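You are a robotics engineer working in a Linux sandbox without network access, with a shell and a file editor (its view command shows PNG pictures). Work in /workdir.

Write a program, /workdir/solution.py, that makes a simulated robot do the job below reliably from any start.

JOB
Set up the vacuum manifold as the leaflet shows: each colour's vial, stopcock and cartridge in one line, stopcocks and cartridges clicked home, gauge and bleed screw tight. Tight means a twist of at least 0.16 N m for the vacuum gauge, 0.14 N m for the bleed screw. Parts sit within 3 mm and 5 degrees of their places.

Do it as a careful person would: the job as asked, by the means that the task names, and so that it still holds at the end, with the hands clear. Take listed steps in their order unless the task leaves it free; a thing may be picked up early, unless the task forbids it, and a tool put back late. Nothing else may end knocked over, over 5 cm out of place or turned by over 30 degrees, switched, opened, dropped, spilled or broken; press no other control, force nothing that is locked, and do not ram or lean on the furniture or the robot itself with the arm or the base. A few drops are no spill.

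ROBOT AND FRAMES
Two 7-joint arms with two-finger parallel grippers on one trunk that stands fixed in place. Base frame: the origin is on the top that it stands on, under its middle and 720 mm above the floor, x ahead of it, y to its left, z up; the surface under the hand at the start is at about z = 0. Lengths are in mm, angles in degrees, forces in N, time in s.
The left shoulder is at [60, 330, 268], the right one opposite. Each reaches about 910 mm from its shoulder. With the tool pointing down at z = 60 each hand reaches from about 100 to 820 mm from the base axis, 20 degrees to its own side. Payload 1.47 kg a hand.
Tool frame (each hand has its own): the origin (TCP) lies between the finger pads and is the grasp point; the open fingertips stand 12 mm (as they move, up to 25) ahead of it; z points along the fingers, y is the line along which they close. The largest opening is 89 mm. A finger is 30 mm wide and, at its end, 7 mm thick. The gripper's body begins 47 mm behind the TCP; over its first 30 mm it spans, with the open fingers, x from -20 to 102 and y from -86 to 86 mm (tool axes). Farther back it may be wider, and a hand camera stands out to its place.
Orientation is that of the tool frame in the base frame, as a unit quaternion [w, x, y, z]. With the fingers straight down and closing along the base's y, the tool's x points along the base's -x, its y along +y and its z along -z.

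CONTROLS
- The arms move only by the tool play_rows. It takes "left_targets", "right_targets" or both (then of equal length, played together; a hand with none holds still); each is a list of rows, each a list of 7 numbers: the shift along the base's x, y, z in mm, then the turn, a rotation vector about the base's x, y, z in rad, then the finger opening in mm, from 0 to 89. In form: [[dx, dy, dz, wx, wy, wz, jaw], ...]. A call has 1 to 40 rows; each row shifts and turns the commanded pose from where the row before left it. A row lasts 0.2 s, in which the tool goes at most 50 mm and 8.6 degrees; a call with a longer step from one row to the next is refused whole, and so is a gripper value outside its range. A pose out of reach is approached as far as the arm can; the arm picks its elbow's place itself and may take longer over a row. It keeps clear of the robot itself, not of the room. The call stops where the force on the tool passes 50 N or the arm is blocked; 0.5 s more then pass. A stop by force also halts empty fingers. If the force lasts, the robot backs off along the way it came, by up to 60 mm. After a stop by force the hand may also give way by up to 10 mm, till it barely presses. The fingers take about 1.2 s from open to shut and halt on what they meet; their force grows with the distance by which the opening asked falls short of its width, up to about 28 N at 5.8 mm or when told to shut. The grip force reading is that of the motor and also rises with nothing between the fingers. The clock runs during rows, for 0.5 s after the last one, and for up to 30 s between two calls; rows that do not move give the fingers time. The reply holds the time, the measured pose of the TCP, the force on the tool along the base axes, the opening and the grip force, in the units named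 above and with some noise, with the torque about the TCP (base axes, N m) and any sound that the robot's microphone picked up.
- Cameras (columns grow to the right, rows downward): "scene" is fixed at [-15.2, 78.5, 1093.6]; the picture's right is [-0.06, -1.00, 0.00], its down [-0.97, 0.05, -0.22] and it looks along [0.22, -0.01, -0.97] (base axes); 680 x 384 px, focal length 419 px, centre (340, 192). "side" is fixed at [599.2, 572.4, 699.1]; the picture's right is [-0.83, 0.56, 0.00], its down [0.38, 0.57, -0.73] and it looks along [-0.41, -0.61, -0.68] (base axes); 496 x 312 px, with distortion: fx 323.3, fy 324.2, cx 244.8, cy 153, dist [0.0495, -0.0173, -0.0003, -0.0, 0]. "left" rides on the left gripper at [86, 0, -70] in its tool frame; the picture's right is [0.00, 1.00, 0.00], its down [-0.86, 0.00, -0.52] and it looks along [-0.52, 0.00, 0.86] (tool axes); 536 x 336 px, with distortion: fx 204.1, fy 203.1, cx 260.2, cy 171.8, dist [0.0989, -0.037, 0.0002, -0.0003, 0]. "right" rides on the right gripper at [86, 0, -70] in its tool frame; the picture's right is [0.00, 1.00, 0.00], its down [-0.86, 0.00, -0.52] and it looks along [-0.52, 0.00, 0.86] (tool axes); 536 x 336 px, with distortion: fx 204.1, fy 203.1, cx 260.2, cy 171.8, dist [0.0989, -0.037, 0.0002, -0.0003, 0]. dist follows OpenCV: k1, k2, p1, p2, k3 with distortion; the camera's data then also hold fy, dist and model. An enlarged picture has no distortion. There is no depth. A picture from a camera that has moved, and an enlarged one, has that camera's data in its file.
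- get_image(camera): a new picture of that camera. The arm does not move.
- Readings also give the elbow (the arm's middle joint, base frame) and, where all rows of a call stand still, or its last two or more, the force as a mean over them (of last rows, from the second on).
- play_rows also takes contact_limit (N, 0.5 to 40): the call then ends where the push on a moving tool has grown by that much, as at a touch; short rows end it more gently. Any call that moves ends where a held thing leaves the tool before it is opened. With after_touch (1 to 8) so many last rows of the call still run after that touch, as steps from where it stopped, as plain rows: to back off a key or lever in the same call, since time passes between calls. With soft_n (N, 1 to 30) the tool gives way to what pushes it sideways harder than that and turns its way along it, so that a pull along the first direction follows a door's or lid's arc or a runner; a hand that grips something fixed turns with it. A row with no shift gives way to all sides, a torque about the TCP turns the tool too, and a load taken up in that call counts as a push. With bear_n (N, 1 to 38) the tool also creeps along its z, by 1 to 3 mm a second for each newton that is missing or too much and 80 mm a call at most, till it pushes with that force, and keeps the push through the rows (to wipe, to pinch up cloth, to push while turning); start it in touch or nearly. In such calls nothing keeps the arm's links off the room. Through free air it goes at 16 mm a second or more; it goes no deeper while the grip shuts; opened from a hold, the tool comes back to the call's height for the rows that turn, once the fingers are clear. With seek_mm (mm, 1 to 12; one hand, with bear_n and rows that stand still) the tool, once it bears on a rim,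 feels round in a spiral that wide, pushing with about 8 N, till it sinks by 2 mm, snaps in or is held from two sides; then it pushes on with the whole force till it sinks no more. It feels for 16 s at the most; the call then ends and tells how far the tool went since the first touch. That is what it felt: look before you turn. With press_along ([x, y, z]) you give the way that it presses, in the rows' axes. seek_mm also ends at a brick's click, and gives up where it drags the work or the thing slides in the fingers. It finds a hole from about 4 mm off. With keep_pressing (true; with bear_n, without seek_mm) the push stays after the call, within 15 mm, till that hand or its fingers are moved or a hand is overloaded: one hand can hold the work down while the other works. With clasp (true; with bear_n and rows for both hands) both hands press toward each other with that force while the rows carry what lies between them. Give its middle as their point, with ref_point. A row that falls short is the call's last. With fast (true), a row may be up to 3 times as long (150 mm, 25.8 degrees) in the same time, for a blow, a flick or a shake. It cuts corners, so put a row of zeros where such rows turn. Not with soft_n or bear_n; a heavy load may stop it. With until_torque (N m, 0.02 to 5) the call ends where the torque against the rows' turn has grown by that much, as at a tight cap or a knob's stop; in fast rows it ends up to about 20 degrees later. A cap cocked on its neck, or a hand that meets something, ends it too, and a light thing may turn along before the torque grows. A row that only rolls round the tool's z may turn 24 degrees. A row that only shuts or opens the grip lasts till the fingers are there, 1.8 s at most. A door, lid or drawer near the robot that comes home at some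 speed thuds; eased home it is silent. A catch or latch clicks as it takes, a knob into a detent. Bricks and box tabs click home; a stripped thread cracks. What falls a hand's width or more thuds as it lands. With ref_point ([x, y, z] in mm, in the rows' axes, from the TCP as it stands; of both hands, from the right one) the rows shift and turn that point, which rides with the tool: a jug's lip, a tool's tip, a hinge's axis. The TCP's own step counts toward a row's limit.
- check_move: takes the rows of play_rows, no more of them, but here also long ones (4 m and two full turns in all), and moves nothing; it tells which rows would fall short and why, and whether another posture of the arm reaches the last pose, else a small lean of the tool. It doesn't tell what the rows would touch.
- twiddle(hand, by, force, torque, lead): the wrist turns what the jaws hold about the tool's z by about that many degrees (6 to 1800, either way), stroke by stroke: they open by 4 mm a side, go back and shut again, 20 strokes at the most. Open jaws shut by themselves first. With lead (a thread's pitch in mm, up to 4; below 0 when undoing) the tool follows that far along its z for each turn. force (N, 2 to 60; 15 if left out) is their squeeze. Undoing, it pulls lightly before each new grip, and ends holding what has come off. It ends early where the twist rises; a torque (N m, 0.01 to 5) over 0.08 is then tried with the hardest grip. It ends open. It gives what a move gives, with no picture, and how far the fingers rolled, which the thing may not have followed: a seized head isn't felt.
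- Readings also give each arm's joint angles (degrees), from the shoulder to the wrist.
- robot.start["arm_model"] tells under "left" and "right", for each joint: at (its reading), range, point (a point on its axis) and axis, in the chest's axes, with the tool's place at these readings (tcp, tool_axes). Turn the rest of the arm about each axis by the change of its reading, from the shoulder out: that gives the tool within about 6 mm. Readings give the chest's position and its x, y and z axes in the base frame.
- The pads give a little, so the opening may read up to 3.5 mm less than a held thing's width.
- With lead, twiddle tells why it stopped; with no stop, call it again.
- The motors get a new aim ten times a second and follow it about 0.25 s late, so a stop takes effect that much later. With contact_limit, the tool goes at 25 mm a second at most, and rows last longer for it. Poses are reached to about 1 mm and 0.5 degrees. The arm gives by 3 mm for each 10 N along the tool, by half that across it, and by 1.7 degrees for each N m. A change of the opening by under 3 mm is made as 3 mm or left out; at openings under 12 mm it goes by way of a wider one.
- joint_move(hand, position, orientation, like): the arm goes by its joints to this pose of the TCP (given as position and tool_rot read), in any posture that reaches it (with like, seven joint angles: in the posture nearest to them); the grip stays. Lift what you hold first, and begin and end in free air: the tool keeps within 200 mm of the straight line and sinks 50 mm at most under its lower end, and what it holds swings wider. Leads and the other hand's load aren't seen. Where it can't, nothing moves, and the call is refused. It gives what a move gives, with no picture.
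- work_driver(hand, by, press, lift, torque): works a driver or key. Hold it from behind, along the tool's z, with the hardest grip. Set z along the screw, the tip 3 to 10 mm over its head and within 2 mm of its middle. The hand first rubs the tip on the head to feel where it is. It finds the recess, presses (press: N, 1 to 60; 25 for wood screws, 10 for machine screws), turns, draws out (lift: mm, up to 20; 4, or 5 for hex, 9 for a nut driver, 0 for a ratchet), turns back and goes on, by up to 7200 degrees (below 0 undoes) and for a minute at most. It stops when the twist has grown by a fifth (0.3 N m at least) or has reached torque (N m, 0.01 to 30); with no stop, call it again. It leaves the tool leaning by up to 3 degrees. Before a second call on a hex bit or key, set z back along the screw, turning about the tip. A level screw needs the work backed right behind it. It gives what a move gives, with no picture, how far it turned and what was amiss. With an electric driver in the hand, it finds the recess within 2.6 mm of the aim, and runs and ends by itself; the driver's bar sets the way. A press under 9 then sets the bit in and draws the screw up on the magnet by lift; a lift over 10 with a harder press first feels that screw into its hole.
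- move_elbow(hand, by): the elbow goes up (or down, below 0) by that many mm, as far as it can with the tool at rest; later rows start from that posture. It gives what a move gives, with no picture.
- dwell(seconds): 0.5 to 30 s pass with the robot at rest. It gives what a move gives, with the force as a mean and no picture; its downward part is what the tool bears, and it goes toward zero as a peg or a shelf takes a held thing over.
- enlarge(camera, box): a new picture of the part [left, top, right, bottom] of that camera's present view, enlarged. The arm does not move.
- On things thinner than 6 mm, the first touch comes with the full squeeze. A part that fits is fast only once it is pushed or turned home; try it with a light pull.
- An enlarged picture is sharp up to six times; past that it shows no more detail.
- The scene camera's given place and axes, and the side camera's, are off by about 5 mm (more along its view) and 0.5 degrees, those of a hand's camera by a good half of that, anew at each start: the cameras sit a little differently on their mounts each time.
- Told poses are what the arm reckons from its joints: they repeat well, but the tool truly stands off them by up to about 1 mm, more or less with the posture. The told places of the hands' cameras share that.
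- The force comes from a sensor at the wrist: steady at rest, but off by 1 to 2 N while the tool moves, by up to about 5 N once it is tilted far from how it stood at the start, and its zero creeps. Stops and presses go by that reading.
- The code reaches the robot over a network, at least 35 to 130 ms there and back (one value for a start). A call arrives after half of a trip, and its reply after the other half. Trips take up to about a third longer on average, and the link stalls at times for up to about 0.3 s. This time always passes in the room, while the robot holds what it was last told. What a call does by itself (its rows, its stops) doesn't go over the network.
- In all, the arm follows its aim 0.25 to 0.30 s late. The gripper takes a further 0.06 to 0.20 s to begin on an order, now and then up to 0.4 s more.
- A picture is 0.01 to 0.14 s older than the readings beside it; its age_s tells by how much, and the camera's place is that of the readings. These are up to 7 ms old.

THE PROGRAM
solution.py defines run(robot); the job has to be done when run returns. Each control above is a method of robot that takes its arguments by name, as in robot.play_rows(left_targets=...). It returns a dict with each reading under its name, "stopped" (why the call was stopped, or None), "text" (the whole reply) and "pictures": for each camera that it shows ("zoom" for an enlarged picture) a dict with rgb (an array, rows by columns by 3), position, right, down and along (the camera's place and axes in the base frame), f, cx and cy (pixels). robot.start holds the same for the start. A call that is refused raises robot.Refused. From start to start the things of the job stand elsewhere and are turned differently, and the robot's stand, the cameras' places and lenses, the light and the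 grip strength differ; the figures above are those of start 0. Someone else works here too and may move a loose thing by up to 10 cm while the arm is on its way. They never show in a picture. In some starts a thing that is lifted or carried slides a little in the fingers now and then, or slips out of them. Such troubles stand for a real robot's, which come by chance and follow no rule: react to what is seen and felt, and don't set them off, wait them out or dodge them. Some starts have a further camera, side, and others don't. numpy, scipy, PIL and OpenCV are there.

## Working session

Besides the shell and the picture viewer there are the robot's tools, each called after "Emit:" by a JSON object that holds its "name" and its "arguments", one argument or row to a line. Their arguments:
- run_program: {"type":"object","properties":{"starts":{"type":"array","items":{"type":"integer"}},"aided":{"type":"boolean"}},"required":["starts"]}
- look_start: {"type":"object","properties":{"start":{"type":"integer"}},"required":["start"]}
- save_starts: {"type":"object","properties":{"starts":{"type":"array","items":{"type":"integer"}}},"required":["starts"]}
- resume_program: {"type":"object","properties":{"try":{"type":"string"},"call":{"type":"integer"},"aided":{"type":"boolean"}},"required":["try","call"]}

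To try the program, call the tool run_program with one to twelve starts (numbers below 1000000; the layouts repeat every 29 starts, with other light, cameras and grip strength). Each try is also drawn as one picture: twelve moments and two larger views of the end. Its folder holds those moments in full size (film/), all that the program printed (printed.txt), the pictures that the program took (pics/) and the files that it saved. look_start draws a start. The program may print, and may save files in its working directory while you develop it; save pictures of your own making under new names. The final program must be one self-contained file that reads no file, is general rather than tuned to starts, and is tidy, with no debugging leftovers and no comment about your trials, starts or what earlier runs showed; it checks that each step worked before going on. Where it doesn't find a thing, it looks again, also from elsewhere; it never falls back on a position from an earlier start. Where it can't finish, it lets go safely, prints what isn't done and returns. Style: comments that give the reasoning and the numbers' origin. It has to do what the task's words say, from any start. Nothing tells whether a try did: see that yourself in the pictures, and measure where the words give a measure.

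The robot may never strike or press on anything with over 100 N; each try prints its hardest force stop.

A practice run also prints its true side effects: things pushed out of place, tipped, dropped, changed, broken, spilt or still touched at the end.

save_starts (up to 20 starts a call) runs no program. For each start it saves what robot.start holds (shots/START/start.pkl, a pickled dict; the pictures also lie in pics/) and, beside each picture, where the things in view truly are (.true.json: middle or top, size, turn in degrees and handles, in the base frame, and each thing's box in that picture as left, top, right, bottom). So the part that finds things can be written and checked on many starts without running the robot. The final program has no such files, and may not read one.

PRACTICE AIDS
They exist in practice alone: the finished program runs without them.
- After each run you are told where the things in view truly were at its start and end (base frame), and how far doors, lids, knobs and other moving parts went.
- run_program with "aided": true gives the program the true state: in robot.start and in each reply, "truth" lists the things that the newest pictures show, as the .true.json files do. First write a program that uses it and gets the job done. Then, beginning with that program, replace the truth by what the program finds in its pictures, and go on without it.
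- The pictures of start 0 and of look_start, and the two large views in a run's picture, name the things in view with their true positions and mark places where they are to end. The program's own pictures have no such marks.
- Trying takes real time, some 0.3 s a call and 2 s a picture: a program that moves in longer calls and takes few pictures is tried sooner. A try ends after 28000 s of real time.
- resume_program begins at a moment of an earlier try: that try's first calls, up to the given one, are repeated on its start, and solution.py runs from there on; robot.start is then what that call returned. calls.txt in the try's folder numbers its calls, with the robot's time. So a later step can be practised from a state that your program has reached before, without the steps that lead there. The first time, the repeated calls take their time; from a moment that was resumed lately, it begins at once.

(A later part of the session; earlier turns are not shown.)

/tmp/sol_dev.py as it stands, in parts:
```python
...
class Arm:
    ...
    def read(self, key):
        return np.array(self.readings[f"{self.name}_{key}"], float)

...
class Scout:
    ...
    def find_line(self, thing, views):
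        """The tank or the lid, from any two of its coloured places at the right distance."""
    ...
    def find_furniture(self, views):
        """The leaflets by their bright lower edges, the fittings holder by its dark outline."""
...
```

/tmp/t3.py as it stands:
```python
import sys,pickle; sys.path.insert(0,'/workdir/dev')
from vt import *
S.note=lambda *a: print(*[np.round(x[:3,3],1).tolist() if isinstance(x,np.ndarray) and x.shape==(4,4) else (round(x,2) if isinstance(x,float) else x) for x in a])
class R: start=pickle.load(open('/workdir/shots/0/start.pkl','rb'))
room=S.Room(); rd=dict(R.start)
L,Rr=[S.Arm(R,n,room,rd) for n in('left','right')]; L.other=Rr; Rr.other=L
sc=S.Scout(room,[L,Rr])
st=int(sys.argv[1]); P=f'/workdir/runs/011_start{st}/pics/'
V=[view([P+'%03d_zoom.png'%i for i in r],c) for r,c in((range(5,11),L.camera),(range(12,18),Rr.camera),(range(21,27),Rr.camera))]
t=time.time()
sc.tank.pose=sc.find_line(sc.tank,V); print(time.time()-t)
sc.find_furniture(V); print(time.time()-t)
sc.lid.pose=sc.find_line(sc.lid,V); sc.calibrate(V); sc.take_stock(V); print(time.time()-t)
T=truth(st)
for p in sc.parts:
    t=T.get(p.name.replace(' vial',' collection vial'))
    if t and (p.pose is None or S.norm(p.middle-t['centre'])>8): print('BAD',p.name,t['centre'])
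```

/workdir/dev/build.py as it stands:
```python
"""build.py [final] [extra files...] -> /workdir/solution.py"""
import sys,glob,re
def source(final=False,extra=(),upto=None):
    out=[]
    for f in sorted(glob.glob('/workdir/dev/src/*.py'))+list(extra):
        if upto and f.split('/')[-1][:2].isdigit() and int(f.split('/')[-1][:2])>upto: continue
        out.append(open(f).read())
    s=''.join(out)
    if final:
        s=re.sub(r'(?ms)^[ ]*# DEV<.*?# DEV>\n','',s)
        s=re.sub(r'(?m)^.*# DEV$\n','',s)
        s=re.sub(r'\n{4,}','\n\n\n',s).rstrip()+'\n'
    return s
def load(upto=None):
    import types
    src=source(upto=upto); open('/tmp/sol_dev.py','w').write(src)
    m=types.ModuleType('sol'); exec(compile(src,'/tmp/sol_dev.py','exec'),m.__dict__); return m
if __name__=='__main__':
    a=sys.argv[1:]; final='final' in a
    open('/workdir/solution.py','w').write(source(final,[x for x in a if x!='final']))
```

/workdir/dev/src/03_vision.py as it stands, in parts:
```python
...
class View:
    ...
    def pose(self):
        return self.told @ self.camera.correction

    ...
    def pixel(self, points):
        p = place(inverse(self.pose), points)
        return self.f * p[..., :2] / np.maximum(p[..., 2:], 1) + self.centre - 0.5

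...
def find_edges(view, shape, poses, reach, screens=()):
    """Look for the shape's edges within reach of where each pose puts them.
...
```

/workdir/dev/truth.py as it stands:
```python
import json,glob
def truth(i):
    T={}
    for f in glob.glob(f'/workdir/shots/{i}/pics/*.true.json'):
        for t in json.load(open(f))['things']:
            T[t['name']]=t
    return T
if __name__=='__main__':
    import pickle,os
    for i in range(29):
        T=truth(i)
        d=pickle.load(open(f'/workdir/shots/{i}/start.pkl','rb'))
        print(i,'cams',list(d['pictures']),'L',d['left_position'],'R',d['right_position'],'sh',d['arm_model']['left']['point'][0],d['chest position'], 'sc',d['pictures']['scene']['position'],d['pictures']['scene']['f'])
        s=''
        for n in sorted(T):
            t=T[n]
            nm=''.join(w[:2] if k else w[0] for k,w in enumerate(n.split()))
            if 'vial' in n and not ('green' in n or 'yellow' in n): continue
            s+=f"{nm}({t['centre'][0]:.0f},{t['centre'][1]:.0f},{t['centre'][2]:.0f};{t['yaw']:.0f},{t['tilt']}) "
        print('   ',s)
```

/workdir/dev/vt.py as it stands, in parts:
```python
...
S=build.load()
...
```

```bash
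cd /workdir && python - <<'E'
import sys; sys.path.insert(0,'dev')
from truth import truth
import numpy as np
for i in range(29):
    T=truth(i)
    print(i,[(n,T[n]['centre'],T[n]['yaw']) for n in T if n in('leaflet',) or 'tank' in n or 'holder' in n or 'pump' in n])
E
cat > /tmp/t4.py <<'E'
exec(open('/tmp/t3.py').read().split('t=time.time()')[0])
sc.tank.pose=sc.find_line(sc.tank,V); sc.find_furniture(V)
ims=[]
for v in V:
    im=np.clip(v.rgb,0,255).astype(np.uint8)[...,::-1].copy()
    for l in sc.leaflets+sc.holders:
        if l.pose is None: continue
        h,p,ac,off,sure,step,_=S.find_edges(v,l.shape,l.pose[None],3,())
        for q,s in zip(v.pixel(p),sure): cv2.circle(im,tuple(np.round(q).astype(int)),4,(255,255,0) if s>.5 else (255,0,255),-1)
    ims.append(cv2.resize(im,None,fx=.7,fy=.7))
w=min(i.shape[1] for i in ims)
cv2.imwrite('view/a.png',np.vstack([i[:,:w] for i in ims]))
E
python /tmp/t4.py 11
```

```text
0 [('leaflet', [559.0, 60.0, 133.0], -90.0)]
1 [('vial holder', [283.0, 529.0, 13.0], -87.0)]
2 [('fittings holder', [320.0, -45.0, 8.0], -90.0)]
3 [('manifold tank', [330.0, -40.0, 46.0], -90.0)]
4 [('leaflet', [605.0, 23.0, 133.0], -89.0)]
5 [('fittings holder', [320.0, -45.0, 8.0], -90.0)]
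6 [('fittings holder', [320.0, -295.0, 8.0], -90.0)]
7 [('manifold tank', [330.0, 110.0, 46.0], -90.0), ('leaflet', [593.0, 138.0, 133.0], -87.0)]
8 [('manifold tank', [330.0, 110.0, 46.0], -90.0)]
9 [('manifold tank', [330.0, 10.0, 46.0], -90.0)]
10 [('manifold tank', [330.0, 10.0, 46.0], -90.0)]
11 [('vial holder', [346.0, 272.0, 13.0], -83.0)]
12 [('leaflet', [559.0, -90.0, 133.0], -90.0)]
13 [('vial holder', [389.0, 440.0, 13.0], -109.0)]
14 [('manifold tank', [330.0, 10.0, 46.0], -90.0)]
15 [('fittings holder', [320.0, 55.0, 8.0], -90.0)]
16 [('leaflet', [609.0, -90.0, 133.0], -90.0)]
17 [('leaflet', [609.0, 210.0, 133.0], -90.0)]
18 [('manifold tank', [330.0, 210.0, 46.0], -90.0)]
19 [('vial holder', [240.0, 151.0, 13.0], -110.0)]
20 [('leaflet', [600.0, 8.0, 133.0], -91.0)]
21 [('vial holder', [310.0, 249.0, 13.0], -78.0)]
22 [('leaflet', [609.0, 110.0, 133.0], -90.0)]
23 [('manifold tank', [280.0, 10.0, 46.0], -90.0)]
24 [('leaflet', [592.0, 159.0, 133.0], -93.0)]
25 [('fittings holder', [320.0, -345.0, 8.0], -90.0)]
26 [('leaflet', [609.0, 210.0, 133.0], -90.0)]
27 [('manifold tank', [330.0, 60.0, 46.0], -90.0)]
28 [('fittings holder', [320.0, -145.0, 8.0], -90.0)]
find_line tank 0.96 [275.1, -41.7, -0.0]
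feet [(np.float64(0.58), [449.0, -115.0]), (np.float64(0.57), [449.0, -115.0]), (np.float64(0.57), [449.0, -115.0]), (np.float64(0.52), [625.0, 14.0]), (np.float64(0.48), [435.0, -116.0]), (np.float64(0.48), [435.0, -116.0]), (np.float64(0.47), [435.0, -116.0]), (np.float64(0.46), [440.0, -116.0])]
leaflet 0.58 [448.9, -114.9, 0.0]
leaflet 0.44 [469.7, -797.4, 0.0]
holder 0.43 [269.0, -290.9, 0.0]
```

View /workdir/view/a.png

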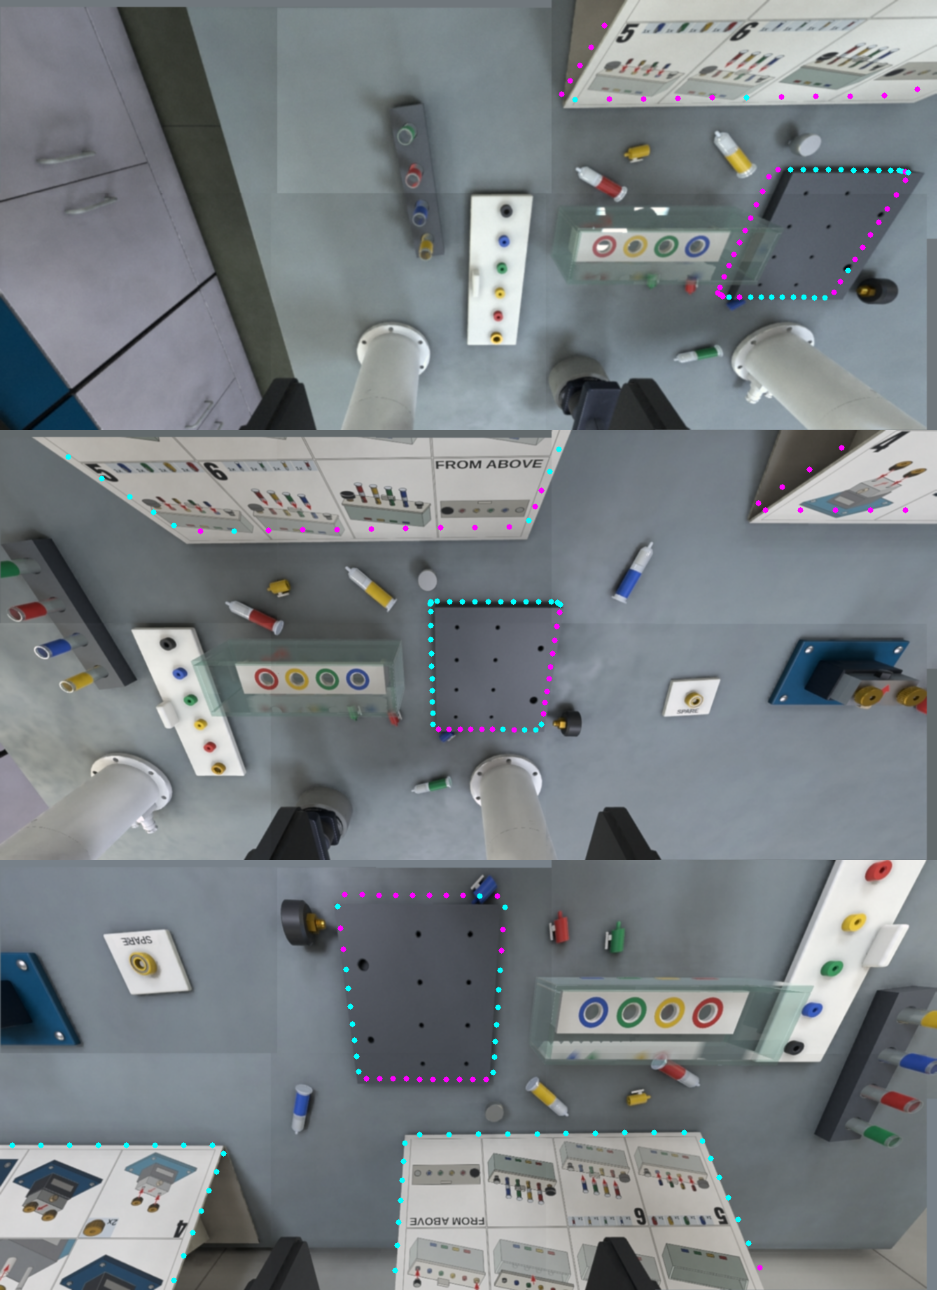

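```bash
cd /workdir && python dev/build.py dev/d1.py && python -c "import ast;ast.parse(open('solution.py').read())"
```

```text
(no output)
```

Emit:
{"name": "run_program", "arguments": {
  "starts": [11,17]
}}

```text
start 11: the program ran to its end; ended at 406 s after 338 calls; force stops 4, the hardest at 70 N; side effects: none; picture: runs/013_start11/film.png
truly, at the start (base frame, mm): manifold lid middle [210.0, 162.0, 19.0], turned 0.0 degrees; red collection vial middle [369.0, 275.0, 42.0], turned -83.0 degrees; yellow collection vial middle [278.0, 264.0, 42.0], turned -83.0 degrees; green collection vial middle [415.0, 281.0, 42.0], turned -83.0 degrees; blue collection vial middle [323.0, 269.0, 42.0], turned -83.0 degrees; vacuum gauge middle [192.0, -410.0, 20.0], turned -2.0 degrees; bleed screw middle [400.0, -202.0, 15.0], turned 145.0 degrees; red stopcock middle [194.0, -145.0, 6.0], turned 105.0 degrees; yellow stopcock middle [385.0, -6.0, 6.0], turned 12.0 degrees; green stopcock middle [203.0, -82.0, 6.0], turned 99.0 degrees; blue stopcock middle [163.0, -230.0, 6.0], turned -137.0 degrees; red cartridge middle [352.0, 35.0, 9.0], turned 63.0 degrees; yellow cartridge middle [389.0, -126.0, 9.0], turned 50.0 degrees; green cartridge middle [58.0, -197.0, 9.0], turned 109.0 degrees; blue cartridge middle [407.0, -465.0, 9.0], turned -21.0 degrees; vial holder middle [346.0, 272.0, 13.0], turned -83.0 degrees
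truly, at the end (base frame, mm): manifold lid middle [210.0, 162.0, 19.0], turned 0.0 degrees; red collection vial middle [369.0, 275.0, 42.0], turned -83.0 degrees; yellow collection vial middle [278.0, 264.0, 42.0], turned -83.0 degrees; green collection vial middle [415.0, 281.0, 42.0], turned -83.0 degrees; blue collection vial middle [323.0, 269.0, 42.0], turned -83.0 degrees; vacuum gauge middle [192.0, -410.0, 20.0], turned -2.0 degrees; bleed screw middle [400.0, -202.0, 15.0], turned 145.0 degrees; red stopcock middle [194.0, -145.0, 6.0], turned 105.0 degrees; yellow stopcock middle [385.0, -6.0, 6.0], turned 12.0 degrees; green stopcock middle [203.0, -82.0, 6.0], turned 99.0 degrees; blue stopcock middle [163.0, -230.0, 6.0], turned -137.0 degrees; red cartridge middle [352.0, 35.0, 9.0], turned 63.0 degrees; yellow cartridge middle [389.0, -126.0, 9.0], turned 50.0 degrees; green cartridge middle [58.0, -197.0, 9.0], turned 109.0 degrees; blue cartridge middle [407.0, -465.0, 9.0], turned -21.0 degrees; fittings holder middle [270.0, -295.0, 8.0], turned -90.0 degrees
the vacuum gauge can't be found

start 17: the program ran to its end; ended at 210 s after 158 calls; force stops 0; side effects: none; picture: runs/013_start17/film.png
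truly, at the start (base frame, mm): manifold lid middle [226.0, 438.0, 19.0], turned 2.0 degrees; red collection vial middle [359.0, 536.0, 42.0], turned -93.0 degrees; yellow collection vial middle [267.0, 541.0, 42.0], turned -93.0 degrees; green collection vial middle [405.0, 534.0, 42.0], turned -93.0 degrees; blue collection vial middle [313.0, 538.0, 42.0], turned -93.0 degrees; vacuum gauge middle [144.0, -41.0, 19.0], turned 121.0 degrees; bleed screw middle [279.0, -105.0, 23.0], turned -26.0 degrees; red stopcock middle [411.0, 115.0, 6.0], turned -42.0 degrees; yellow stopcock middle [445.0, 309.0, 6.0], turned -34.0 degrees; green stopcock middle [260.0, 111.0, 6.0], turned -120.0 degrees; blue stopcock middle [452.0, 172.0, 6.0], turned 155.0 degrees; red cartridge middle [353.0, 58.0, 9.0], turned 174.0 degrees; yellow cartridge middle [144.0, 81.0, 9.0], turned 83.0 degrees; green cartridge middle [511.0, -89.0, 9.0], turned -74.0 degrees; blue cartridge middle [143.0, -161.0, 9.0], turned 70.0 degrees; leaflet middle [609.0, 210.0, 133.0], turned -90.0 degrees
truly, at the end (base frame, mm): manifold lid middle [226.0, 438.0, 19.0], turned 2.0 degrees; red collection vial middle [359.0, 536.0, 42.0], turned -93.0 degrees; yellow collection vial middle [267.0, 541.0, 42.0], turned -93.0 degrees; green collection vial middle [405.0, 534.0, 42.0], turned -93.0 degrees; blue collection vial middle [313.0, 538.0, 42.0], turned -93.0 degrees; vacuum gauge middle [144.0, -41.0, 19.0], turned 121.0 degrees; bleed screw middle [279.0, -105.0, 23.0], turned -26.0 degrees; red stopcock middle [411.0, 115.0, 6.0], turned -42.0 degrees; yellow stopcock middle [445.0, 309.0, 6.0], turned -34.0 degrees; green stopcock middle [260.0, 111.0, 6.0], turned -120.0 degrees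; blue stopcock middle [452.0, 172.0, 6.0], turned 155.0 degrees; red cartridge middle [353.0, 58.0, 9.0], turned 174.0 degrees; yellow cartridge middle [144.0, 81.0, 9.0], turned 83.0 degrees; green cartridge middle [511.0, -89.0, 9.0], turned -74.0 degrees; blue cartridge middle [143.0, -161.0, 9.0], turned 70.0 degrees; new seal middle [280.0, -350.0, 14.0], turned -90.0 degrees
```

```bash
cd /workdir && cut -c1-260 runs/013_start11/log.txt | head -150; grep -n "stopped" runs/013_start11/log.txt | cut -c1-400
```

```text
   . 4.3 l joint {'dq': 1.8} [429.5, 240.2, 435.0] F [0.4, 0.1, 0.0] gap 88.8 
   . 8.9 r joint {'dq': 2.3} [429.7, -240.4, 435.2] F [0.1, 0.2, -0.1] gap 88.8 
   . 13.6 l joint {'dq': 1.1} [270.3, 240.0, 435.1] F [0.4, -0.1, 0.0] gap 88.8 
   . 18.3 r joint {'dq': 1.2} [269.9, -240.5, 434.9] F [0.2, -0.1, 0.1] gap 88.8 
find_line tank 0.92 [[275.3, -41.4, -0.0] z[-0.0, 0.0, 1.0] x[-0.0, -1.0, 0.0]]
feet [(np.float64(0.59), [449.0, -115.0]), (np.float64(0.58), [449.0, -115.0]), (np.float64(0.58), [449.0, -115.0]), (np.float64(0.54), [622.0, -156.0]), (np.float64(0.5), [444.0, -110.0]), (np.float64(0.49), [434.0, -6.0]), (np.float64(0.49), [444.0, -110.0])
leaflet 0.59 [[449.2, -114.9, 0.0] z[-0.891, -0.012, 0.454] x[0.01, -1.0, 0.0]]
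leaflet 0.49 [[470.1, -798.1, 0.0] z[-0.891, -0.0, 0.454] x[0.0, -1.0, 0.0]]
holder 0.39 [[269.8, -290.7, 0.0] z[0.0, 0.0, 1.0] x[0.01, 1.0, -0.0]]
find_line manifold lid 0.57 [[209.5, 165.9, 0.0] z[-0.0, 0.0, 1.0] x[1.0, 0.01, 0.0]]
   . 27.3 l joint {'dq': 8.1} [268.6, -77.0, 165.6] F [0.2, 0.3, 0.3] gap 88.8 
   . 31.8 l joint {'dq': 1.1} [269.2, -5.6, 165.9] F [0.4, 0.1, 0.0] gap 88.8 
   . 34.2 l joint {'dq': 3.0} [154.0, -48.5, 178.5] F [0.3, 0.1, 0.0] gap 88.8 
   . 36.8 l joint {'dq': 1.5} [164.9, 10.3, 178.1] F [0.3, 0.3, 0.0] gap 88.8 
   . 39.3 l joint {'dq': 2.1} [164.3, 10.3, 317.9] F [0.0, 0.6, 0.3] gap 88.8 
   . 41.0 l joint {'dq': 2.0} [-141.5, 316.2, 476.3] F [0.0, 1.3, -0.5] gap 88.8 
   . 42.7 l joint {'dq': 1.7} [150.6, 659.6, 369.9] F [0.1, 0.3, -0.1] gap 88.8 
   . 45.8 r joint {'dq': 0.2} [269.3, -5.5, 165.6] F [0.2, -0.2, 0.3] gap 88.8 
   . 50.4 r joint {'dq': 0.9} [269.2, -77.3, 165.4] F [-0.1, 0.0, 0.1] gap 88.8 
   . 51.9 r joint {'dq': 3.1} [153.1, -34.3, 178.8] F [0.1, 0.2, 0.3] gap 88.8 
   . 53.6 r joint {'dq': 2.2} [165.5, -93.2, 178.2] F [0.2, 0.4, 0.2] gap 88.8 
calib [-3.15, -1.36, 6.67] [0.21, -0.14, -0.18] [-1.13, -2.81, -3.9] [0.21, 0.09, -0.11] [[280.3, -40.1, -0.0] z[-0.0, 0.0, 1.0] x[0.0, -1.0, 0.0]] [-0.26, -0.24, 0.22, 0.02, -0.3, -0.2, -0.38, -0.23, -0.01, 0.01, -0.32, -0.18, -0.4, 1.11, 0.28, -0.03, 0.15, -
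feet [(np.float64(0.58), [443.0, -115.0]), (np.float64(0.58), [443.0, -115.0]), (np.float64(0.57), [443.0, -115.0]), (np.float64(0.52), [439.0, -5.0]), (np.float64(0.52), [439.0, -5.0]), (np.float64(0.49), [617.0, -157.0]), (np.float64(0.49), [465.0, -799.0]),
leaflet 0.58 [[443.1, -115.2, 0.0] z[-0.891, -0.015, 0.454] x[0.02, -1.0, 0.0]]
leaflet 0.49 [[465.5, -798.6, 0.0] z[-0.891, -0.002, 0.454] x[0.0, -1.0, 0.0]]
holder 0.4 [[275.8, -290.4, 0.0] z[0.0, 0.0, 1.0] x[0.01, 1.0, -0.0]]
find_line manifold lid 0.76 [[209.5, 162.0, 0.0] z[-0.0, 0.0, 1.0] x[1.0, 0.01, 0.0]]
leads red vial [(np.float64(0.93), [365.0, 275.0, 42.0]), (np.float64(0.59), [355.0, 41.0, 8.0]), (np.float64(0.29), [226.0, -905.0, 8.0])]
leads yellow vial [(np.float64(0.89), [277.0, 257.0, 42.0]), (np.float64(0.69), [262.0, 298.0, 8.0]), (np.float64(0.63), [249.0, -603.0, 8.0])]
leads green vial [(np.float64(0.86), [412.0, 274.0, 42.0]), (np.float64(0.74), [407.0, 316.0, 8.0]), (np.float64(0.41), [57.0, -192.0, 8.0])]
leads blue vial [(np.float64(0.85), [321.0, 263.0, 42.0]), (np.float64(0.69), [311.0, 304.0, 8.0]), (np.float64(0.47), [-83.0, 949.0, 8.0])]
leads red stopcock [(np.float64(1.0), [194.0, -146.0, 6.0]), (np.float64(0.18), [353.0, 24.0, 6.0]), (np.float64(0.17), [239.0, -885.0, 6.0])]
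leads yellow stopcock [(np.float64(0.94), [385.0, -6.0, 6.0]), (np.float64(0.46), [235.0, -607.0, 6.0]), (np.float64(0.35), [222.0, -939.0, 6.0])]
leads green stopcock [(np.float64(1.07), [203.0, -83.0, 6.0]), (np.float64(0.17), [60.0, -217.0, 6.0]), (np.float64(0.14), [224.0, 163.0, 6.0])]
leads blue stopcock [(np.float64(0.86), [162.0, -229.0, 6.0]), (np.float64(0.22), [-62.0, 965.0, 6.0]), (np.float64(0.17), [274.0, -107.0, 47.0])]
leads red cartridge [(np.float64(1.05), [353.0, 35.0, 9.0]), (np.float64(0.18), [230.0, -898.0, 9.0]), (np.float64(0.05), [360.0, 278.0, 37.0])]
leads yellow cartridge [(np.float64(1.0), [390.0, -125.0, 9.0]), (np.float64(0.31), [233.0, -594.0, 9.0]), (np.float64(0.26), [246.0, -581.0, 37.0])]
leads green cartridge [(np.float64(0.95), [59.0, -197.0, 9.0]), (np.float64(0.08), [405.0, 327.0, 37.0]), (np.float64(0.02), [435.0, 326.0, 37.0])]
leads blue cartridge [(np.float64(1.07), [408.0, -466.0, 9.0]), (np.float64(0.37), [-69.0, 950.0, 9.0]), (np.float64(0.01), [307.0, 314.0, 37.0])]
leads vacuum gauge [(np.float64(0.57), [193.0, -412.0, 20.0]), (np.float64(0.36), [239.0, -585.0, 20.0]), (np.float64(0.35), [242.0, -854.0, 20.0])]
leads bleed screw [(np.float64(1.02), [399.0, -203.0, 15.0]), (np.float64(0.59), [251.0, -80.0, 10.0]), (np.float64(0.55), [232.0, -603.0, 15.0])]
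vial holder [[345.7, 270.6, -0.0] z[0.0, 0.0, 1.0] x[-0.99, -0.13, 0.0]] [[343.7, 267.5, 0.0] z[0.0, 0.0, 1.0] x[-0.99, -0.14, 0.0]]
SURVEYED 109.49 34.2
   . 81.6 l joint {'dq': 1.9} [-123.5, 341.3, 420.3] F [0.2, 1.4, -0.4] gap 88.8 
   . 83.2 l joint {'dq': 2.7} [101.9, 97.6, 243.2] F [0.0, 0.5, 0.2] gap 88.8 
   . 84.3 l joint {'dq': 3.3} [102.1, 97.9, 183.5] F [0.0, 0.1, 0.2] gap 88.8 
   . 86.1 l joint {'dq': 1.4} [253.7, 135.8, 169.1] F [0.0, 0.5, 0.0] gap 88.8 
find_line manifold lid 0.6 [[210.1, 162.3, 0.0] z[0.0, -0.0, 1.0] x[1.0, 0.01, -0.0]]
locate yellow vial 0.48 [[272.7, 278.2, 5.9] z[0.092, -0.318, 0.944] x[0.99, 0.16, -0.04]] 0.5 [[278.3, 259.2, 5.0] z[0.0, -0.0, 1.0] x[1.0, -0.01, -0.0]]
track vial holder 0.66 [[345.9, 272.6, -0.0] z[0.0, 0.0, 1.0] x[-0.99, -0.13, 0.0]] moved 1.93
   . 88.4 l joint {'dq': 1.3} [303.2, 165.8, 206.5] F [-0.2, 0.6, -0.2] gap 88.8 
   . 90.1 l joint {'dq': 1.1} [256.7, 339.7, 206.2] F [0.2, 0.2, 0.0] gap 88.8 
locate red vial 0.56 [[378.5, 251.9, -2.1] z[-0.165, 0.407, 0.899] x[-0.96, -0.27, -0.06]] 0.48 [[368.7, 275.3, 5.0] z[-0.0, 0.0, 1.0] x[0.9, -0.44, 0.0]]
locate green vial 0.49 [[417.4, 278.3, -1.5] z[-0.046, 0.023, 0.999] x[0.99, -0.11, 0.05]] 0.42 [[414.5, 280.8, 5.0] z[-0.0, -0.0, 1.0] x[0.97, 0.25, 0.0]]
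locate blue vial 0.45 [[323.1, 268.3, 111.4] z[-0.0, 0.041, -0.999] x[0.99, 0.16, 0.01]] 0.53 [[322.9, 270.9, 5.0] z[-0.0, 0.0, 1.0] x[1.0, 0.03, 0.0]]
track vial holder 0.28 [[345.7, 273.6, -0.0] z[0.0, 0.0, 1.0] x[-0.99, -0.13, 0.0]] moved 1.1
   . 92.8 l joint {'dq': 2.0} [279.3, 132.8, 205.9] F [-0.2, 0.6, 0.0] gap 88.8 
   . 94.4 l joint {'dq': 1.3} [304.0, 303.6, 192.0] F [-0.1, 0.5, 0.3] gap 88.8 
locate yellow vial 0.45 [[277.5, 265.8, -2.4] z[-0.001, -0.045, 0.999] x[1.0, 0.05, 0.0]] 0.43 [[277.8, 263.0, 5.0] z[-0.0, -0.0, 1.0] x[0.87, 0.5, 0.0]]
leads yellow vial [(np.float64(0.71), [279.0, 266.0, 42.0]), (np.float64(0.21), [103.0, 150.0, 8.0]), (np.float64(0.19), [187.0, 153.0, 8.0])]
leads yellow stopcock [(np.float64(0.11), [102.0, 157.0, 20.0]), (np.float64(0.09), [180.0, 145.0, 6.0]), (np.float64(0.08), [258.0, 236.0, 6.0])]
leads yellow cartridge [(np.float64(0.06), [278.0, 265.0, 34.0]), (np.float64(-0.01), [90.0, 162.0, 9.0]), (np.float64(-0.04), [178.0, 137.0, 9.0])]
   . 96.5 l joint {'dq': 1.1} [288.1, 342.3, 158.3] F [0.2, 0.4, 0.2] gap 88.8 
   . 98.7 l joint {'dq': 1.1} [236.0, 342.2, 157.6] F [0.2, 0.4, 0.0] gap 88.8 
locate yellow vial 0.58 [[276.6, 260.7, 2.7] z[0.022, 0.071, 0.997] x[1.0, -0.08, -0.02]] 0.36 [[277.7, 265.0, 5.0] z[-0.0, -0.0, 1.0] x[0.99, -0.13, 0.0]]
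locate blue vial 0.5 [[321.3, 241.1, 14.4] z[0.029, 0.617, 0.786] x[-1.0, 0.09, -0.03]] 0.31 [[322.9, 273.2, 5.0] z[0.0, 0.0, 1.0] x[1.0, 0.06, -0.0]]
track vial holder 0.53 [[346.3, 272.9, -0.0] z[0.0, 0.0, 1.0] x[-0.99, -0.13, 0.0]] moved 0.88
   . 101.6 l joint {'dq': 0.7} [301.9, 212.9, 206.4] F [0.0, 0.5, 0.2] gap 88.8 
   . 103.7 l joint {'dq': 1.8} [475.5, 167.0, 205.9] F [0.1, 0.5, 0.1] gap 88.8 
locate green vial 0.54 [[383.7, 285.3, 113.5] z[0.431, -0.053, -0.901] x[0.55, 0.81, 0.22]] 0.46 [[411.7, 281.8, 5.0] z[-0.0, -0.0, 1.0] x[0.99, 0.12, 0.0]]
locate red vial 0.61 [[400.0, 266.9, 101.6] z[-0.52, 0.145, -0.842] x[-0.43, -0.9, 0.11]] 0.44 [[368.8, 275.6, 5.0] z[0.0, 0.0, 1.0] x[0.97, 0.22, -0.0]]
locate blue vial 0.37 [[324.2, 267.8, -0.8] z[-0.036, 0.042, 0.998] x[0.89, -0.46, 0.05]] 0.46 [[322.3, 269.9, 5.0] z[0.0, 0.0, 1.0] x[0.97, 0.22, -0.0]]
track vial holder 0.31 [[345.5, 272.2, -0.0] z[0.0, 0.0, 1.0] x[-0.99, -0.13, 0.0]] moved 1.05
   . 107.4 l joint {'dq': 1.7} [387.0, 155.1, 207.7] F [0.0, 0.4, 0.0] gap 88.8 
   . 109.2 l joint {'dq': 0.9} [348.8, 309.3, 194.0] F [0.1, 0.4, 0.1] gap 88.8 
locate blue vial 0.47 [[307.0, 244.1, -1.7] z[0.264, 0.424, 0.866] x[-0.87, 0.49, 0.03]] 0.56 [[323.2, 269.5, 5.0] z[-0.0, -0.0, 1.0] x[0.98, -0.2, 0.0]]
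locate red vial 0.46 [[367.4, 274.1, 108.6] z[0.024, 0.024, -0.999] x[0.98, -0.18, 0.02]] 0.6 [[368.9, 275.4, 5.0] z[0.0, 0.0, 1.0] x[0.73, -0.68, 0.0]]
locate yellow vial 0.73 [[275.0, 263.5, 1.5] z[0.045, 0.005, 0.999] x[0.98, -0.2, -0.04]] 0.42 [[278.0, 263.7, 5.0] z[0.0, -0.0, 1.0] x[0.91, -0.42, -0.0]]
track vial holder 0.52 [[346.0, 272.6, -0.0] z[0.0, 0.0, 1.0] x[-0.99, -0.13, 0.0]] moved 0.65
   . 111.5 r joint {'dq': 3.6} [132.2, -36.5, 169.7] F [0.2, 0.1, -0.1] gap 88.8 
   . 113.4 r joint {'dq': 1.8} [219.7, -190.7, 155.5] F [0.0, 0.4, 0.1] gap 88.8 
locate red stopcock 0.79 [[180.0, -146.4, 5.3] z[0.97, 0.245, 0.007] x[0.23, -0.91, -0.33]] 0.58 [[180.2, -146.4, 6.5] z[0.971, 0.239, -0.0] x[0.22, -0.91, -0.34]]
locate green stopcock 0.72 [[189.1, -82.2, 4.7] z[0.989, 0.146, 0.022] x[0.15, -0.99, -0.05]] 0.52 [[189.3, -82.3, 6.5] z[0.99, 0.144, -0.0] x[0.14, -0.93, -0.34]]
track fittings holder 0.11 [[270.8, -294.6, 0.0] z[0.0, -0.0, 1.0] x[-0.0, 1.0, 0.0]] moved 6.55
   . 117.0 l joint {'dq': 1.7} [323.2, 103.8, 169.4] F [0.0, 0.3, 0.0] gap 88.8 
   . 120.5 r joint {'dq': 0.2} [149.5, -660.6, 369.7] F [0.2, 0.3, 0.0] gap 88.8 
   . 121.8 l joint {'dq': 6.2} [276.4, -70.5, 169.7] F [0.0, -0.1, -0.2] gap 88.8 
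locate yellow stopcock 0.52 [[384.1, 9.5, 6.8] z[0.217, -0.976, -0.005] x[-0.21, -0.04, -0.98]] 0.47 [[384.5, 9.6, 6.5] z[0.188, -0.982, -0.0] x[-0.92, -0.18, -0.34]]
locate red cartridge 0.52 [[367.7, 68.6, 6.1] z[-0.442, -0.894, 0.067] x[0.9, -0.44, 0.05]] 0.54 [[368.0, 68.4, 7.2] z[-0.448, -0.893, 0.047] x[0.89, -0.45, -0.0]]
   . 125.0 l joint {'dq': 0.6} [471.0, 375.7, 278.2] F [0.0, 0.7, 0.4] gap 88.8 
   . 127.6 l joint {'dq': 1.8} [150.9, 659.7, 369.3] F [0.2, 0.5, -0.1] gap 88.8 
   . 129.2 r joint {'dq': 0.3} [385.9, -402.4, 291.2] F [0.2, 0.1, -0.1] gap 88.8 
   . 130.6 r joint {'dq': 0.3} [311.0, -146.7, 169.2] F [0.1, 0.3, -0.3] gap 88.8 
   . 133.0 r joint {'dq': 1.7} [94.2, -20.8, 169.1] F [0.2, 0.3, 0.0] gap 88.8 
locate green stopcock 0.72 [[189.0, -81.7, 5.4] z[0.991, 0.132, 0.016] x[0.13, -0.95, -0.28]] 0.67 [[189.0, -82.0, 6.5] z[0.99, 0.142, -0.0] x[0.13, -0.93, -0.34]]
   . 136.1 r joint {'dq': 0.4} [393.0, -276.0, 281.0] F [0.1, 0.6, 0.0] gap 88.8 
   . 138.2 r joint {'dq': 0.1} [149.2, -660.0, 370.2] F [0.3, 0.5, -0.4] gap 88.8 
   . 140.5 l joint {'dq': 0.9} [485.6, 340.5, 280.6] F [0.3, 0.5, 0.0] gap 88.8 
   . 143.4 l joint {'dq': 4.5} [225.2, -119.8, 169.5] F [-0.3, 0.6, 0.0] gap 88.8 
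go_and_see joint_move was refused: it found no way there; nothing moved
go_and_see joint_move was refused: it found no way there; nothing moved
go_and_see the left arm has no clear way
   . 146.3 l joint {'dq': 0.2} [270.6, -292.6, 169.4] F [-0.2, 0.2, -0.4] gap 88.8 
locate blue stopcock 0.6 [[174.4, -237.1, 6.5] z[-0.685, 0.728, -0.029] x[0.17, 0.12, -0.98]] 0.52 [[174.5, -237.2, 6.5] z[-0.689, 0.724, -0.0] x[-0.68, -0.65, -0.34]]
track fittings holder 0.21 [[270.4, -293.6, -0.0] z[0.0, 0.0, 1.0] x[-0.01, 1.0, -0.0]] moved 6.26
   . 149.5 l joint {'dq': 1.1} [459.9, -29.1, 173.1] F [0.1, 0.3, 0.0] gap 88.8 
   . 151.7 l joint {'dq': 0.4} [413.5, 145.2, 173.0] F [0.1, 0.4, -0.3] gap 88.8 
locate red cartridge 0.74 [[368.6, 68.1, 7.7] z[-0.45, -0.892, 0.042] x[0.74, -0.4, -0.54]] 0.73 [[368.6, 68.1, 7.2] z[-0.448, -0.893, 0.047] x[0.89, -0.45, -0.0]]
locate yellow stopcock 0.59 [[384.6, 9.0, 6.4] z[0.215, -0.975, 0.055] x[-0.97, -0.22, -0.09]] 0.5 [[385.0, 9.2, 6.5] z[0.197, -0.98, 0.0] x[-0.92, -0.18, -0.34]]
   . 156.0 r joint {'dq': 2.0} [363.3, -169.3, 159.1] F [0.1, 0.3, 0.0] gap 88.8 
   . 158.0 l joint {'dq': 1.4} [416.7, 473.5, 278.1] F [-0.1, 0.2, 0.0] gap 88.8 
   . 160.4 l joint {'dq': 2.6} [151.0, 659.8, 370.3] F [-0.1, 0.5, 0.2] gap 88.8 
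   . 162.7 r joint {'dq': 12.1} [390.9, 0.6, 173.2] F [0.3, 0.4, 0.2] gap 88.8 
locate yellow cartridge 0.75 [[412.5, -98.5, 5.4] z[-0.639, -0.765, 0.076] x[0.68, -0.61, -0.41]] 0.78 [[412.6, -98.6, 7.2] z[-0.64, -0.767, 0.047] x[0.77, -0.64, -0.0]]
leads vacuum gauge [(np.float64(0.11), [411.0, -175.0, 20.0]), (np.float64(-0.22), [411.0, -212.0, 20.0])]
leads bleed screw [(np.float64(0.5), [400.0, -203.0, 15.0]), (np.float64(0.31), [384.0, -130.0, 10.0]), (np.float64(0.27), [385.0, -18.0, 10.0])]
leads vacuum gauge [(np.float64(0.22), [390.0, -4.0, 20.0]), (np.float64(0.15), [385.0, -115.0, 20.0]), (np.float64(0.12), [439.0, -144.0, 20.0])]
leads bleed screw [(np.float64(0.54), [400.0, -202.0, 15.0]), (np.float64(0.17), [325.0, -117.0, 12.0]), (np.float64(0.04), [388.0, -7.0, 10.0])]
locate bleed screw 0.61 [[399.3, -201.7, -0.6] z[0.033, -0.038, 0.999] x[0.99, 0.11, -0.03]] 0.53 [[400.0, -202.7, -0.0] z[0.0, -0.0, 1.0] x[0.97, -0.25, -0.0]]
track fittings holder 0.21 [[274.9, -295.3, 0.0] z[0.0, -0.0, 1.0] x[0.0, 1.0, 0.0]] moved 5.01
   . 169.2 r joint {'dq': 0.2} [470.7, -231.7, 306.9] F [0.0, 0.1, 0.0] gap 88.8 
   . 171.9 r joint {'dq': 0.4} [149.3, -660.3, 370.0] F [0.3, 0.6, 0.0] gap 88.8 
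   . 174.3 l joint {'dq': 0.4} [481.5, 309.6, 291.8] F [0.0, 0.9, 0.1] gap 88.8 
   . 177.0 l joint {'dq': 1.8} [168.9, -132.5, 173.2] F [-0.1, 0.7, -0.3] gap 88.8 
   . 178.2 r joint {'dq': 0.5} [150.2, -659.8, 370.1] F [0.4, 0.3, -0.1] gap 88.8 
go_and_see the left arm has no clear way
   . 179.1 r joint {'dq': 0.5} [150.2, -659.8, 370.1] F [0.4, 0.4, 0.0] gap 88.8 
go_and_see the left arm has no clear way
   . 180.0 r joint {'dq': 0.5} [150.2, -659.8, 370.1] F [0.3, 0.3, 0.0] gap 88.8 
go_and_see joint_move was refused: it found no way there; nothing moved
go_and_see joint_move was refused: it found no way there; nothing moved
   . 182.6 l joint {'dq': 0.9} [482.3, 315.7, 291.1] F [0.1, 0.4, 0.0] gap 88.8 
   . 184.5 l joint {'dq': 2.6} [149.9, 660.5, 370.1] F [0.0, 0.5, -0.1] gap 88.8 
   . 186.7 r joint {'dq': 2.0} [343.7, -352.0, 280.3] F [0.0, 0.3, -0.1] gap 88.8 
   . 188.7 r joint {'dq': 0.9} [168.1, -134.6, 173.5] F [0.2, 0.3, 0.1] gap 88.8 
locate green cartridge 0.5 [[44.1, -163.8, 0.8] z[0.355, -0.924, 0.142] x[0.85, 0.26, -0.46]] 0.5 [[46.2, -162.7, 7.2] z[0.328, -0.944, 0.047] x[0.94, 0.33, 0.0]]
leads green vial [(np.float64(0.31), [55.0, -189.0, 8.0]), (np.float64(0.3), [233.0, 166.0, 8.0]), (np.float64(0.08), [226.0, -79.0, 8.0])]
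leads green stopcock [(np.float64(0.83), [203.0, -83.0, 6.0]), (np.float64(0.14), [233.0, 182.0, 6.0]), (np.float64(0.06), [297.0, -30.0, 6.0])]
leads green cartridge [(np.float64(0.79), [58.0, -198.0, 9.0]), (np.float64(0.02), [235.0, 174.0, 9.0]), (np.float64(-0.05), [298.0, -24.0, 9.0])]
   . 194.8 l joint {'dq': 3.5} [430.2, 145.0, 435.0] F [0.0, 0.4, -0.1] gap 88.8 
   . 199.3 r joint {'dq': 0.5} [430.2, -335.3, 434.7] F [0.1, 0.4, -0.2] gap 88.8 
   . 204.0 l joint {'dq': 1.1} [269.8, 144.6, 435.1] F [0.2, 0.6, -0.3] gap 88.8 
   . 208.5 r joint {'dq': 43.7} [269.8, -335.3, 435.1] F [0.2, 0.4, 0.2] gap 88.8 
leads green vial [(np.float64(0.9), [411.0, 280.0, 42.0]), (np.float64(0.41), [57.0, -190.0, 8.0]), (np.float64(0.19), [70.0, -234.0, 8.0])]
leads green stopcock [(np.float64(1.05), [203.0, -83.0, 6.0]), (np.float64(0.2), [66.0, -221.0, 6.0]), (np.float64(0.14), [272.0, -59.0, 47.0])]
leads green cartridge [(np.float64(0.86), [60.0, -198.0, 9.0]), (np.float64(0.16), [413.0, 283.0, 61.0]), (np.float64(-0.03), [233.0, 157.0, 36.0])]
   . 212.7 l joint {'dq': 4.7} [121.1, -88.8, 172.7] F [0.3, 0.7, 0.0] gap 88.8 
go_and_see joint_move was refused: it found no way there; nothing moved
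   . 216.0 l joint {'dq': 10.3} [169.7, -136.8, 173.2] F [0.1, 0.7, -0.2] gap 88.8 
locate green cartridge 0.5 [[44.3, -162.5, 2.3] z[0.354, -0.926, 0.134] x[0.94, 0.35, -0.03]] 0.67 [[46.4, -161.8, 7.2] z[0.322, -0.946, 0.047] x[0.95, 0.32, -0.0]]
197:   . 270.3 r joint {'dq': 30.2} [620.8, -450.7, 180.4] F [-0.7, 0.7, 0.4] gap 88.8 ['stops so far: 1, the hardest at 50 N', 'stopped (right hand): the force on the tool passed its limit at 50 N (the readings are from after the stop); the commanded pose is now the measured on']
198:go_and_see the right arm was stopped on its way: stopped (right hand): the force on the tool passed its limit at 50 N (the readings are from after the stop); the commanded pose is now the measured one
199:   . 271.4 r joint {'dq': 51.1} [623.1, -456.7, 181.1] F [-0.2, 0.3, 0.5] gap 88.8 ['stops so far: 2, the hardest at 70 N', 'stopped (right hand): the force on the tool passed its limit at 70 N (the readings are from after the stop); the commanded pose is now the measured on']
200:go_and_see the right arm was stopped on its way: stopped (right hand): the force on the tool passed its limit at 70 N (the readings are from after the stop); the commanded pose is now the measured one
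202:   . 274.4 r joint {'dq': 86.8} [620.9, -468.9, 240.1] F [-0.6, 0.3, 0.1] gap 86.1 ['stops so far: 3, the hardest at 70 N', 'stopped (right hand): the force on the tool passed its limit at 63 N (the readings are from after the stop); the commanded pose is now the measured on']
203:go_and_see the right arm was stopped on its way: stopped (right hand): the force on the tool passed its limit at 63 N (the readings are from after the stop); the commanded pose is now the measured one
204:   . 275.7 r joint {'dq': 51.8} [619.4, -477.0, 241.6] F [-0.5, 0.5, 0.0] gap 82.8 ['stops so far: 4, the hardest at 70 N', 'stopped (right hand): the force on the tool passed its limit at 66 N (the readings are from after the stop); the commanded pose is now the measured on']
205:go_and_see the right arm was stopped on its way: stopped (right hand): the force on the tool passed its limit at 66 N (the readings are from after the stop); the commanded pose is now the measured one
```

```bash
cd /workdir && sed -n 150,215p runs/013_start11/log.txt | cut -c1-220; grep -n "refused\|no clear" runs/013_start17/log.txt | cut -c1-200; grep -o "dq': [0-9.]*" runs/013_start17/log.txt | cut -d' ' -f2 | sort -n | tail -8 | tr '\n' ' '
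```

```text
locate green cartridge 0.5 [[44.3, -162.5, 2.3] z[0.354, -0.926, 0.134] x[0.94, 0.35, -0.03]] 0.67 [[46.4, -161.8, 7.2] z[0.322, -0.946, 0.047] x[0.95, 0.32, -0.0]]
   . 219.0 r joint {'dq': 5.5} [533.5, -465.4, 172.3] F [0.0, 0.4, -0.5] gap 88.8 
go_and_see joint_move was refused: it found no way there; nothing moved
   . 220.8 r joint {'dq': 0.2} [343.3, -574.9, 173.4] F [0.2, 0.3, 0.3] gap 88.8 
locate blue cartridge 0.57 [[441.9, -478.7, 6.3] z[-0.933, 0.357, 0.05] x[-0.26, -0.75, 0.61]] 0.55 [[441.7, -478.9, 7.2] z[-0.932, 0.359, 0.047] x[-0.36, -0.93, 0.0]]
   . 222.6 r joint {'dq': 0.4} [319.0, -409.9, 184.3] F [0.2, 0.3, 0.2] gap 88.8 
go_and_see joint_move was refused: it found no way there; nothing moved
go_and_see joint_move was refused: it found no way there; nothing moved
   . 224.8 r joint {'dq': 0.7} [129.6, -520.5, 184.2] F [0.3, 0.5, 0.4] gap 88.8 
leads vacuum gauge [(np.float64(0.15), [217.0, -357.0, 20.0]), (np.float64(0.1), [199.0, -390.0, 18.0]), (np.float64(0.05), [245.0, -397.0, 19.0])]
leads bleed screw [(np.float64(0.4), [190.0, -414.0, 12.0])]
leads vacuum gauge [(np.float64(0.51), [192.0, -411.0, 20.0]), (np.float64(0.11), [227.0, -392.0, 20.0]), (np.float64(0.1), [199.0, -371.0, 20.0])]
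leads bleed screw [(np.float64(0.3), [180.0, -373.0, 15.0]), (np.float64(0.07), [190.0, -423.0, 10.0])]
leads vacuum gauge [(np.float64(0.42), [323.0, -922.0, 20.0]), (np.float64(0.37), [324.0, -847.0, 20.0]), (np.float64(0.31), [231.0, -743.0, 20.0])]
leads bleed screw [(np.float64(0.53), [197.0, -418.0, 15.0]), (np.float64(0.5), [223.0, -730.0, 10.0]), (np.float64(0.45), [232.0, -603.0, 15.0])]
go_and_see joint_move was refused: it found no way there; nothing moved
go_and_see joint_move was refused: it found no way there; nothing moved
go_and_see joint_move was refused: it found no way there; nothing moved
go_and_see joint_move was refused: it found no way there; nothing moved
go_and_see joint_move was refused: it found no way there; nothing moved
go_and_see joint_move was refused: it found no way there; nothing moved
go_and_see joint_move was refused: it found no way there; nothing moved
go_and_see joint_move was refused: it found no way there; nothing moved
go_and_see joint_move was refused: it found no way there; nothing moved
go_and_see joint_move was refused: it found no way there; nothing moved
go_and_see joint_move was refused: it found no way there; nothing moved
go_and_see joint_move was refused: it found no way there; nothing moved
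go_and_see joint_move was refused: it found no way there; nothing moved
go_and_see joint_move was refused: it found no way there; nothing moved
go_and_see joint_move was refused: it found no way there; nothing moved
go_and_see joint_move was refused: it found no way there; nothing moved
   . 233.5 l joint {'dq': 0.4} [429.8, 145.2, 434.9] F [0.0, 0.8, 0.0] gap 88.8 
   . 238.1 r joint {'dq': 1.1} [430.1, -334.5, 434.9] F [0.2, 0.4, 0.0] gap 88.8 
   . 243.1 l joint {'dq': 0.4} [269.7, 144.9, 435.4] F [0.1, 0.9, -0.2] gap 88.8 
   . 247.4 r joint {'dq': 42.5} [270.4, -335.0, 434.5] F [0.2, 0.6, -0.1] gap 88.8 
leads vacuum gauge [(np.float64(0.66), [194.0, -413.0, 20.0]), (np.float64(0.37), [275.0, 243.0, 20.0]), (np.float64(0.33), [239.0, -587.0, 20.0])]
leads bleed screw [(np.float64(0.97), [398.0, -201.0, 15.0]), (np.float64(0.67), [230.0, -593.0, 15.0]), (np.float64(0.66), [196.0, -149.0, 10.0])]
   . 258.8 r joint {'dq': 1.1} [318.7, -414.2, 184.0] F [0.1, 0.6, -0.1] gap 88.8 
   . 261.1 r joint {'dq': 0.6} [191.9, -537.9, 184.1] F [0.1, 0.7, 0.1] gap 88.8 
leads vacuum gauge [(np.float64(0.55), [192.0, -411.0, 20.0]), (np.float64(0.13), [152.0, -330.0, 20.0]), (np.float64(0.09), [220.0, -385.0, 20.0])]
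leads bleed screw [(np.float64(0.34), [204.0, -417.0, 12.0]), (np.float64(-0.09), [180.0, -410.0, 15.0])]
leads vacuum gauge [(np.float64(0.2), [192.0, -429.0, 20.0]), (np.float64(0.14), [187.0, -401.0, 19.0]), (np.float64(0.13), [213.0, -406.0, 20.0])]
leads bleed screw [(np.float64(0.4), [181.0, -389.0, 26.0]), (np.float64(0.11), [218.0, -421.0, 12.0]), (np.float64(0.01), [190.0, -419.0, 10.0])]
leads vacuum gauge [(np.float64(0.37), [660.0, -435.0, 20.0]), (np.float64(0.36), [326.0, -944.0, 20.0]), (np.float64(0.35), [294.0, -923.0, 20.0])]
leads bleed screw [(np.float64(0.71), [733.0, -424.0, 10.0]), (np.float64(0.51), [235.0, -604.0, 10.0]), (np.float64(0.47), [187.0, -411.0, 10.0])]
   . 266.2 r joint {'dq': 1.3} [503.1, -435.6, 229.7] F [0.1, 0.6, 0.0] gap 88.8 
   . 268.3 r joint {'dq': 0.4} [615.3, -460.8, 171.0] F [0.3, 0.6, -0.2] gap 88.8 
   . 270.3 r joint {'dq': 30.2} [620.8, -450.7, 180.4] F [-0.7, 0.7, 0.4] gap 88.8 ['stops so far: 1, the hardest at 50 N', 'stopped (right hand): the force on the tool passed its limit at 50 N (the readings are from aft
go_and_see the right arm was stopped on its way: stopped (right hand): the force on the tool passed its limit at 50 N (the readings are from after the stop); the commanded pose is now the measured one
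   . 271.4 r joint {'dq': 51.1} [623.1, -456.7, 181.1] F [-0.2, 0.3, 0.5] gap 88.8 ['stops so far: 2, the hardest at 70 N', 'stopped (right hand): the force on the tool passed its limit at 70 N (the readings are from aft
go_and_see the right arm was stopped on its way: stopped (right hand): the force on the tool passed its limit at 70 N (the readings are from after the stop); the commanded pose is now the measured one
   . 273.0 r joint {'dq': 1.8} [622.2, -456.9, 242.4] F [-1.7, 0.3, 0.0] gap 86.1 ['stops so far: 2, the hardest at 70 N']
   . 274.4 r joint {'dq': 86.8} [620.9, -468.9, 240.1] F [-0.6, 0.3, 0.1] gap 86.1 ['stops so far: 3, the hardest at 70 N', 'stopped (right hand): the force on the tool passed its limit at 63 N (the readings are from aft
go_and_see the right arm was stopped on its way: stopped (right hand): the force on the tool passed its limit at 63 N (the readings are from after the stop); the commanded pose is now the measured one
   . 275.7 r joint {'dq': 51.8} [619.4, -477.0, 241.6] F [-0.5, 0.5, 0.0] gap 82.8 ['stops so far: 4, the hardest at 70 N', 'stopped (right hand): the force on the tool passed its limit at 66 N (the readings are from aft
go_and_see the right arm was stopped on its way: stopped (right hand): the force on the tool passed its limit at 66 N (the readings are from after the stop); the commanded pose is now the measured one
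   . 278.8 r joint {'dq': 1.8} [618.8, -476.4, 380.7] F [0.3, 0.3, -0.1] gap 82.8 ['stops so far: 4, the hardest at 70 N']
   . 280.4 r joint {'dq': 1.1} [386.7, -835.2, 242.6] F [0.2, 0.3, -0.5] gap 82.8 ['stops so far: 4, the hardest at 70 N']
   . 282.3 r joint {'dq': 2.3} [388.3, -834.3, 184.2] F [0.5, 0.5, -0.1] gap 82.8 ['stops so far: 4, the hardest at 70 N']
   . 283.9 r joint {'dq': 2.5} [273.9, -944.5, 170.1] F [0.5, 0.3, -0.5] gap 82.8 ['stops so far: 4, the hardest at 70 N']
leads vacuum gauge []
leads bleed screw []
leads vacuum gauge []
leads bleed screw []
leads vacuum gauge [(np.float64(0.23), [301.0, -793.0, 20.0]), (np.float64(0.21), [301.0, -702.0, 20.0])]
leads bleed screw [(np.float64(0.52), [303.0, -708.0, 15.0]), (np.float64(0.47), [315.0, -686.0, 10.0])]
20:go_and_see joint_move was refused: it found no way there; nothing moved
21:go_and_see joint_move was refused: it found no way there; nothing moved
23:go_and_see joint_move was refused: it found no way there; nothing moved
102:go_and_see the right arm has no clear way
103:go_and_see the right arm has no clear way
104:go_and_see the right arm has no clear way
3.8 4.2 4.4 4.6 4.6 5.4 9.7 16.0 
```

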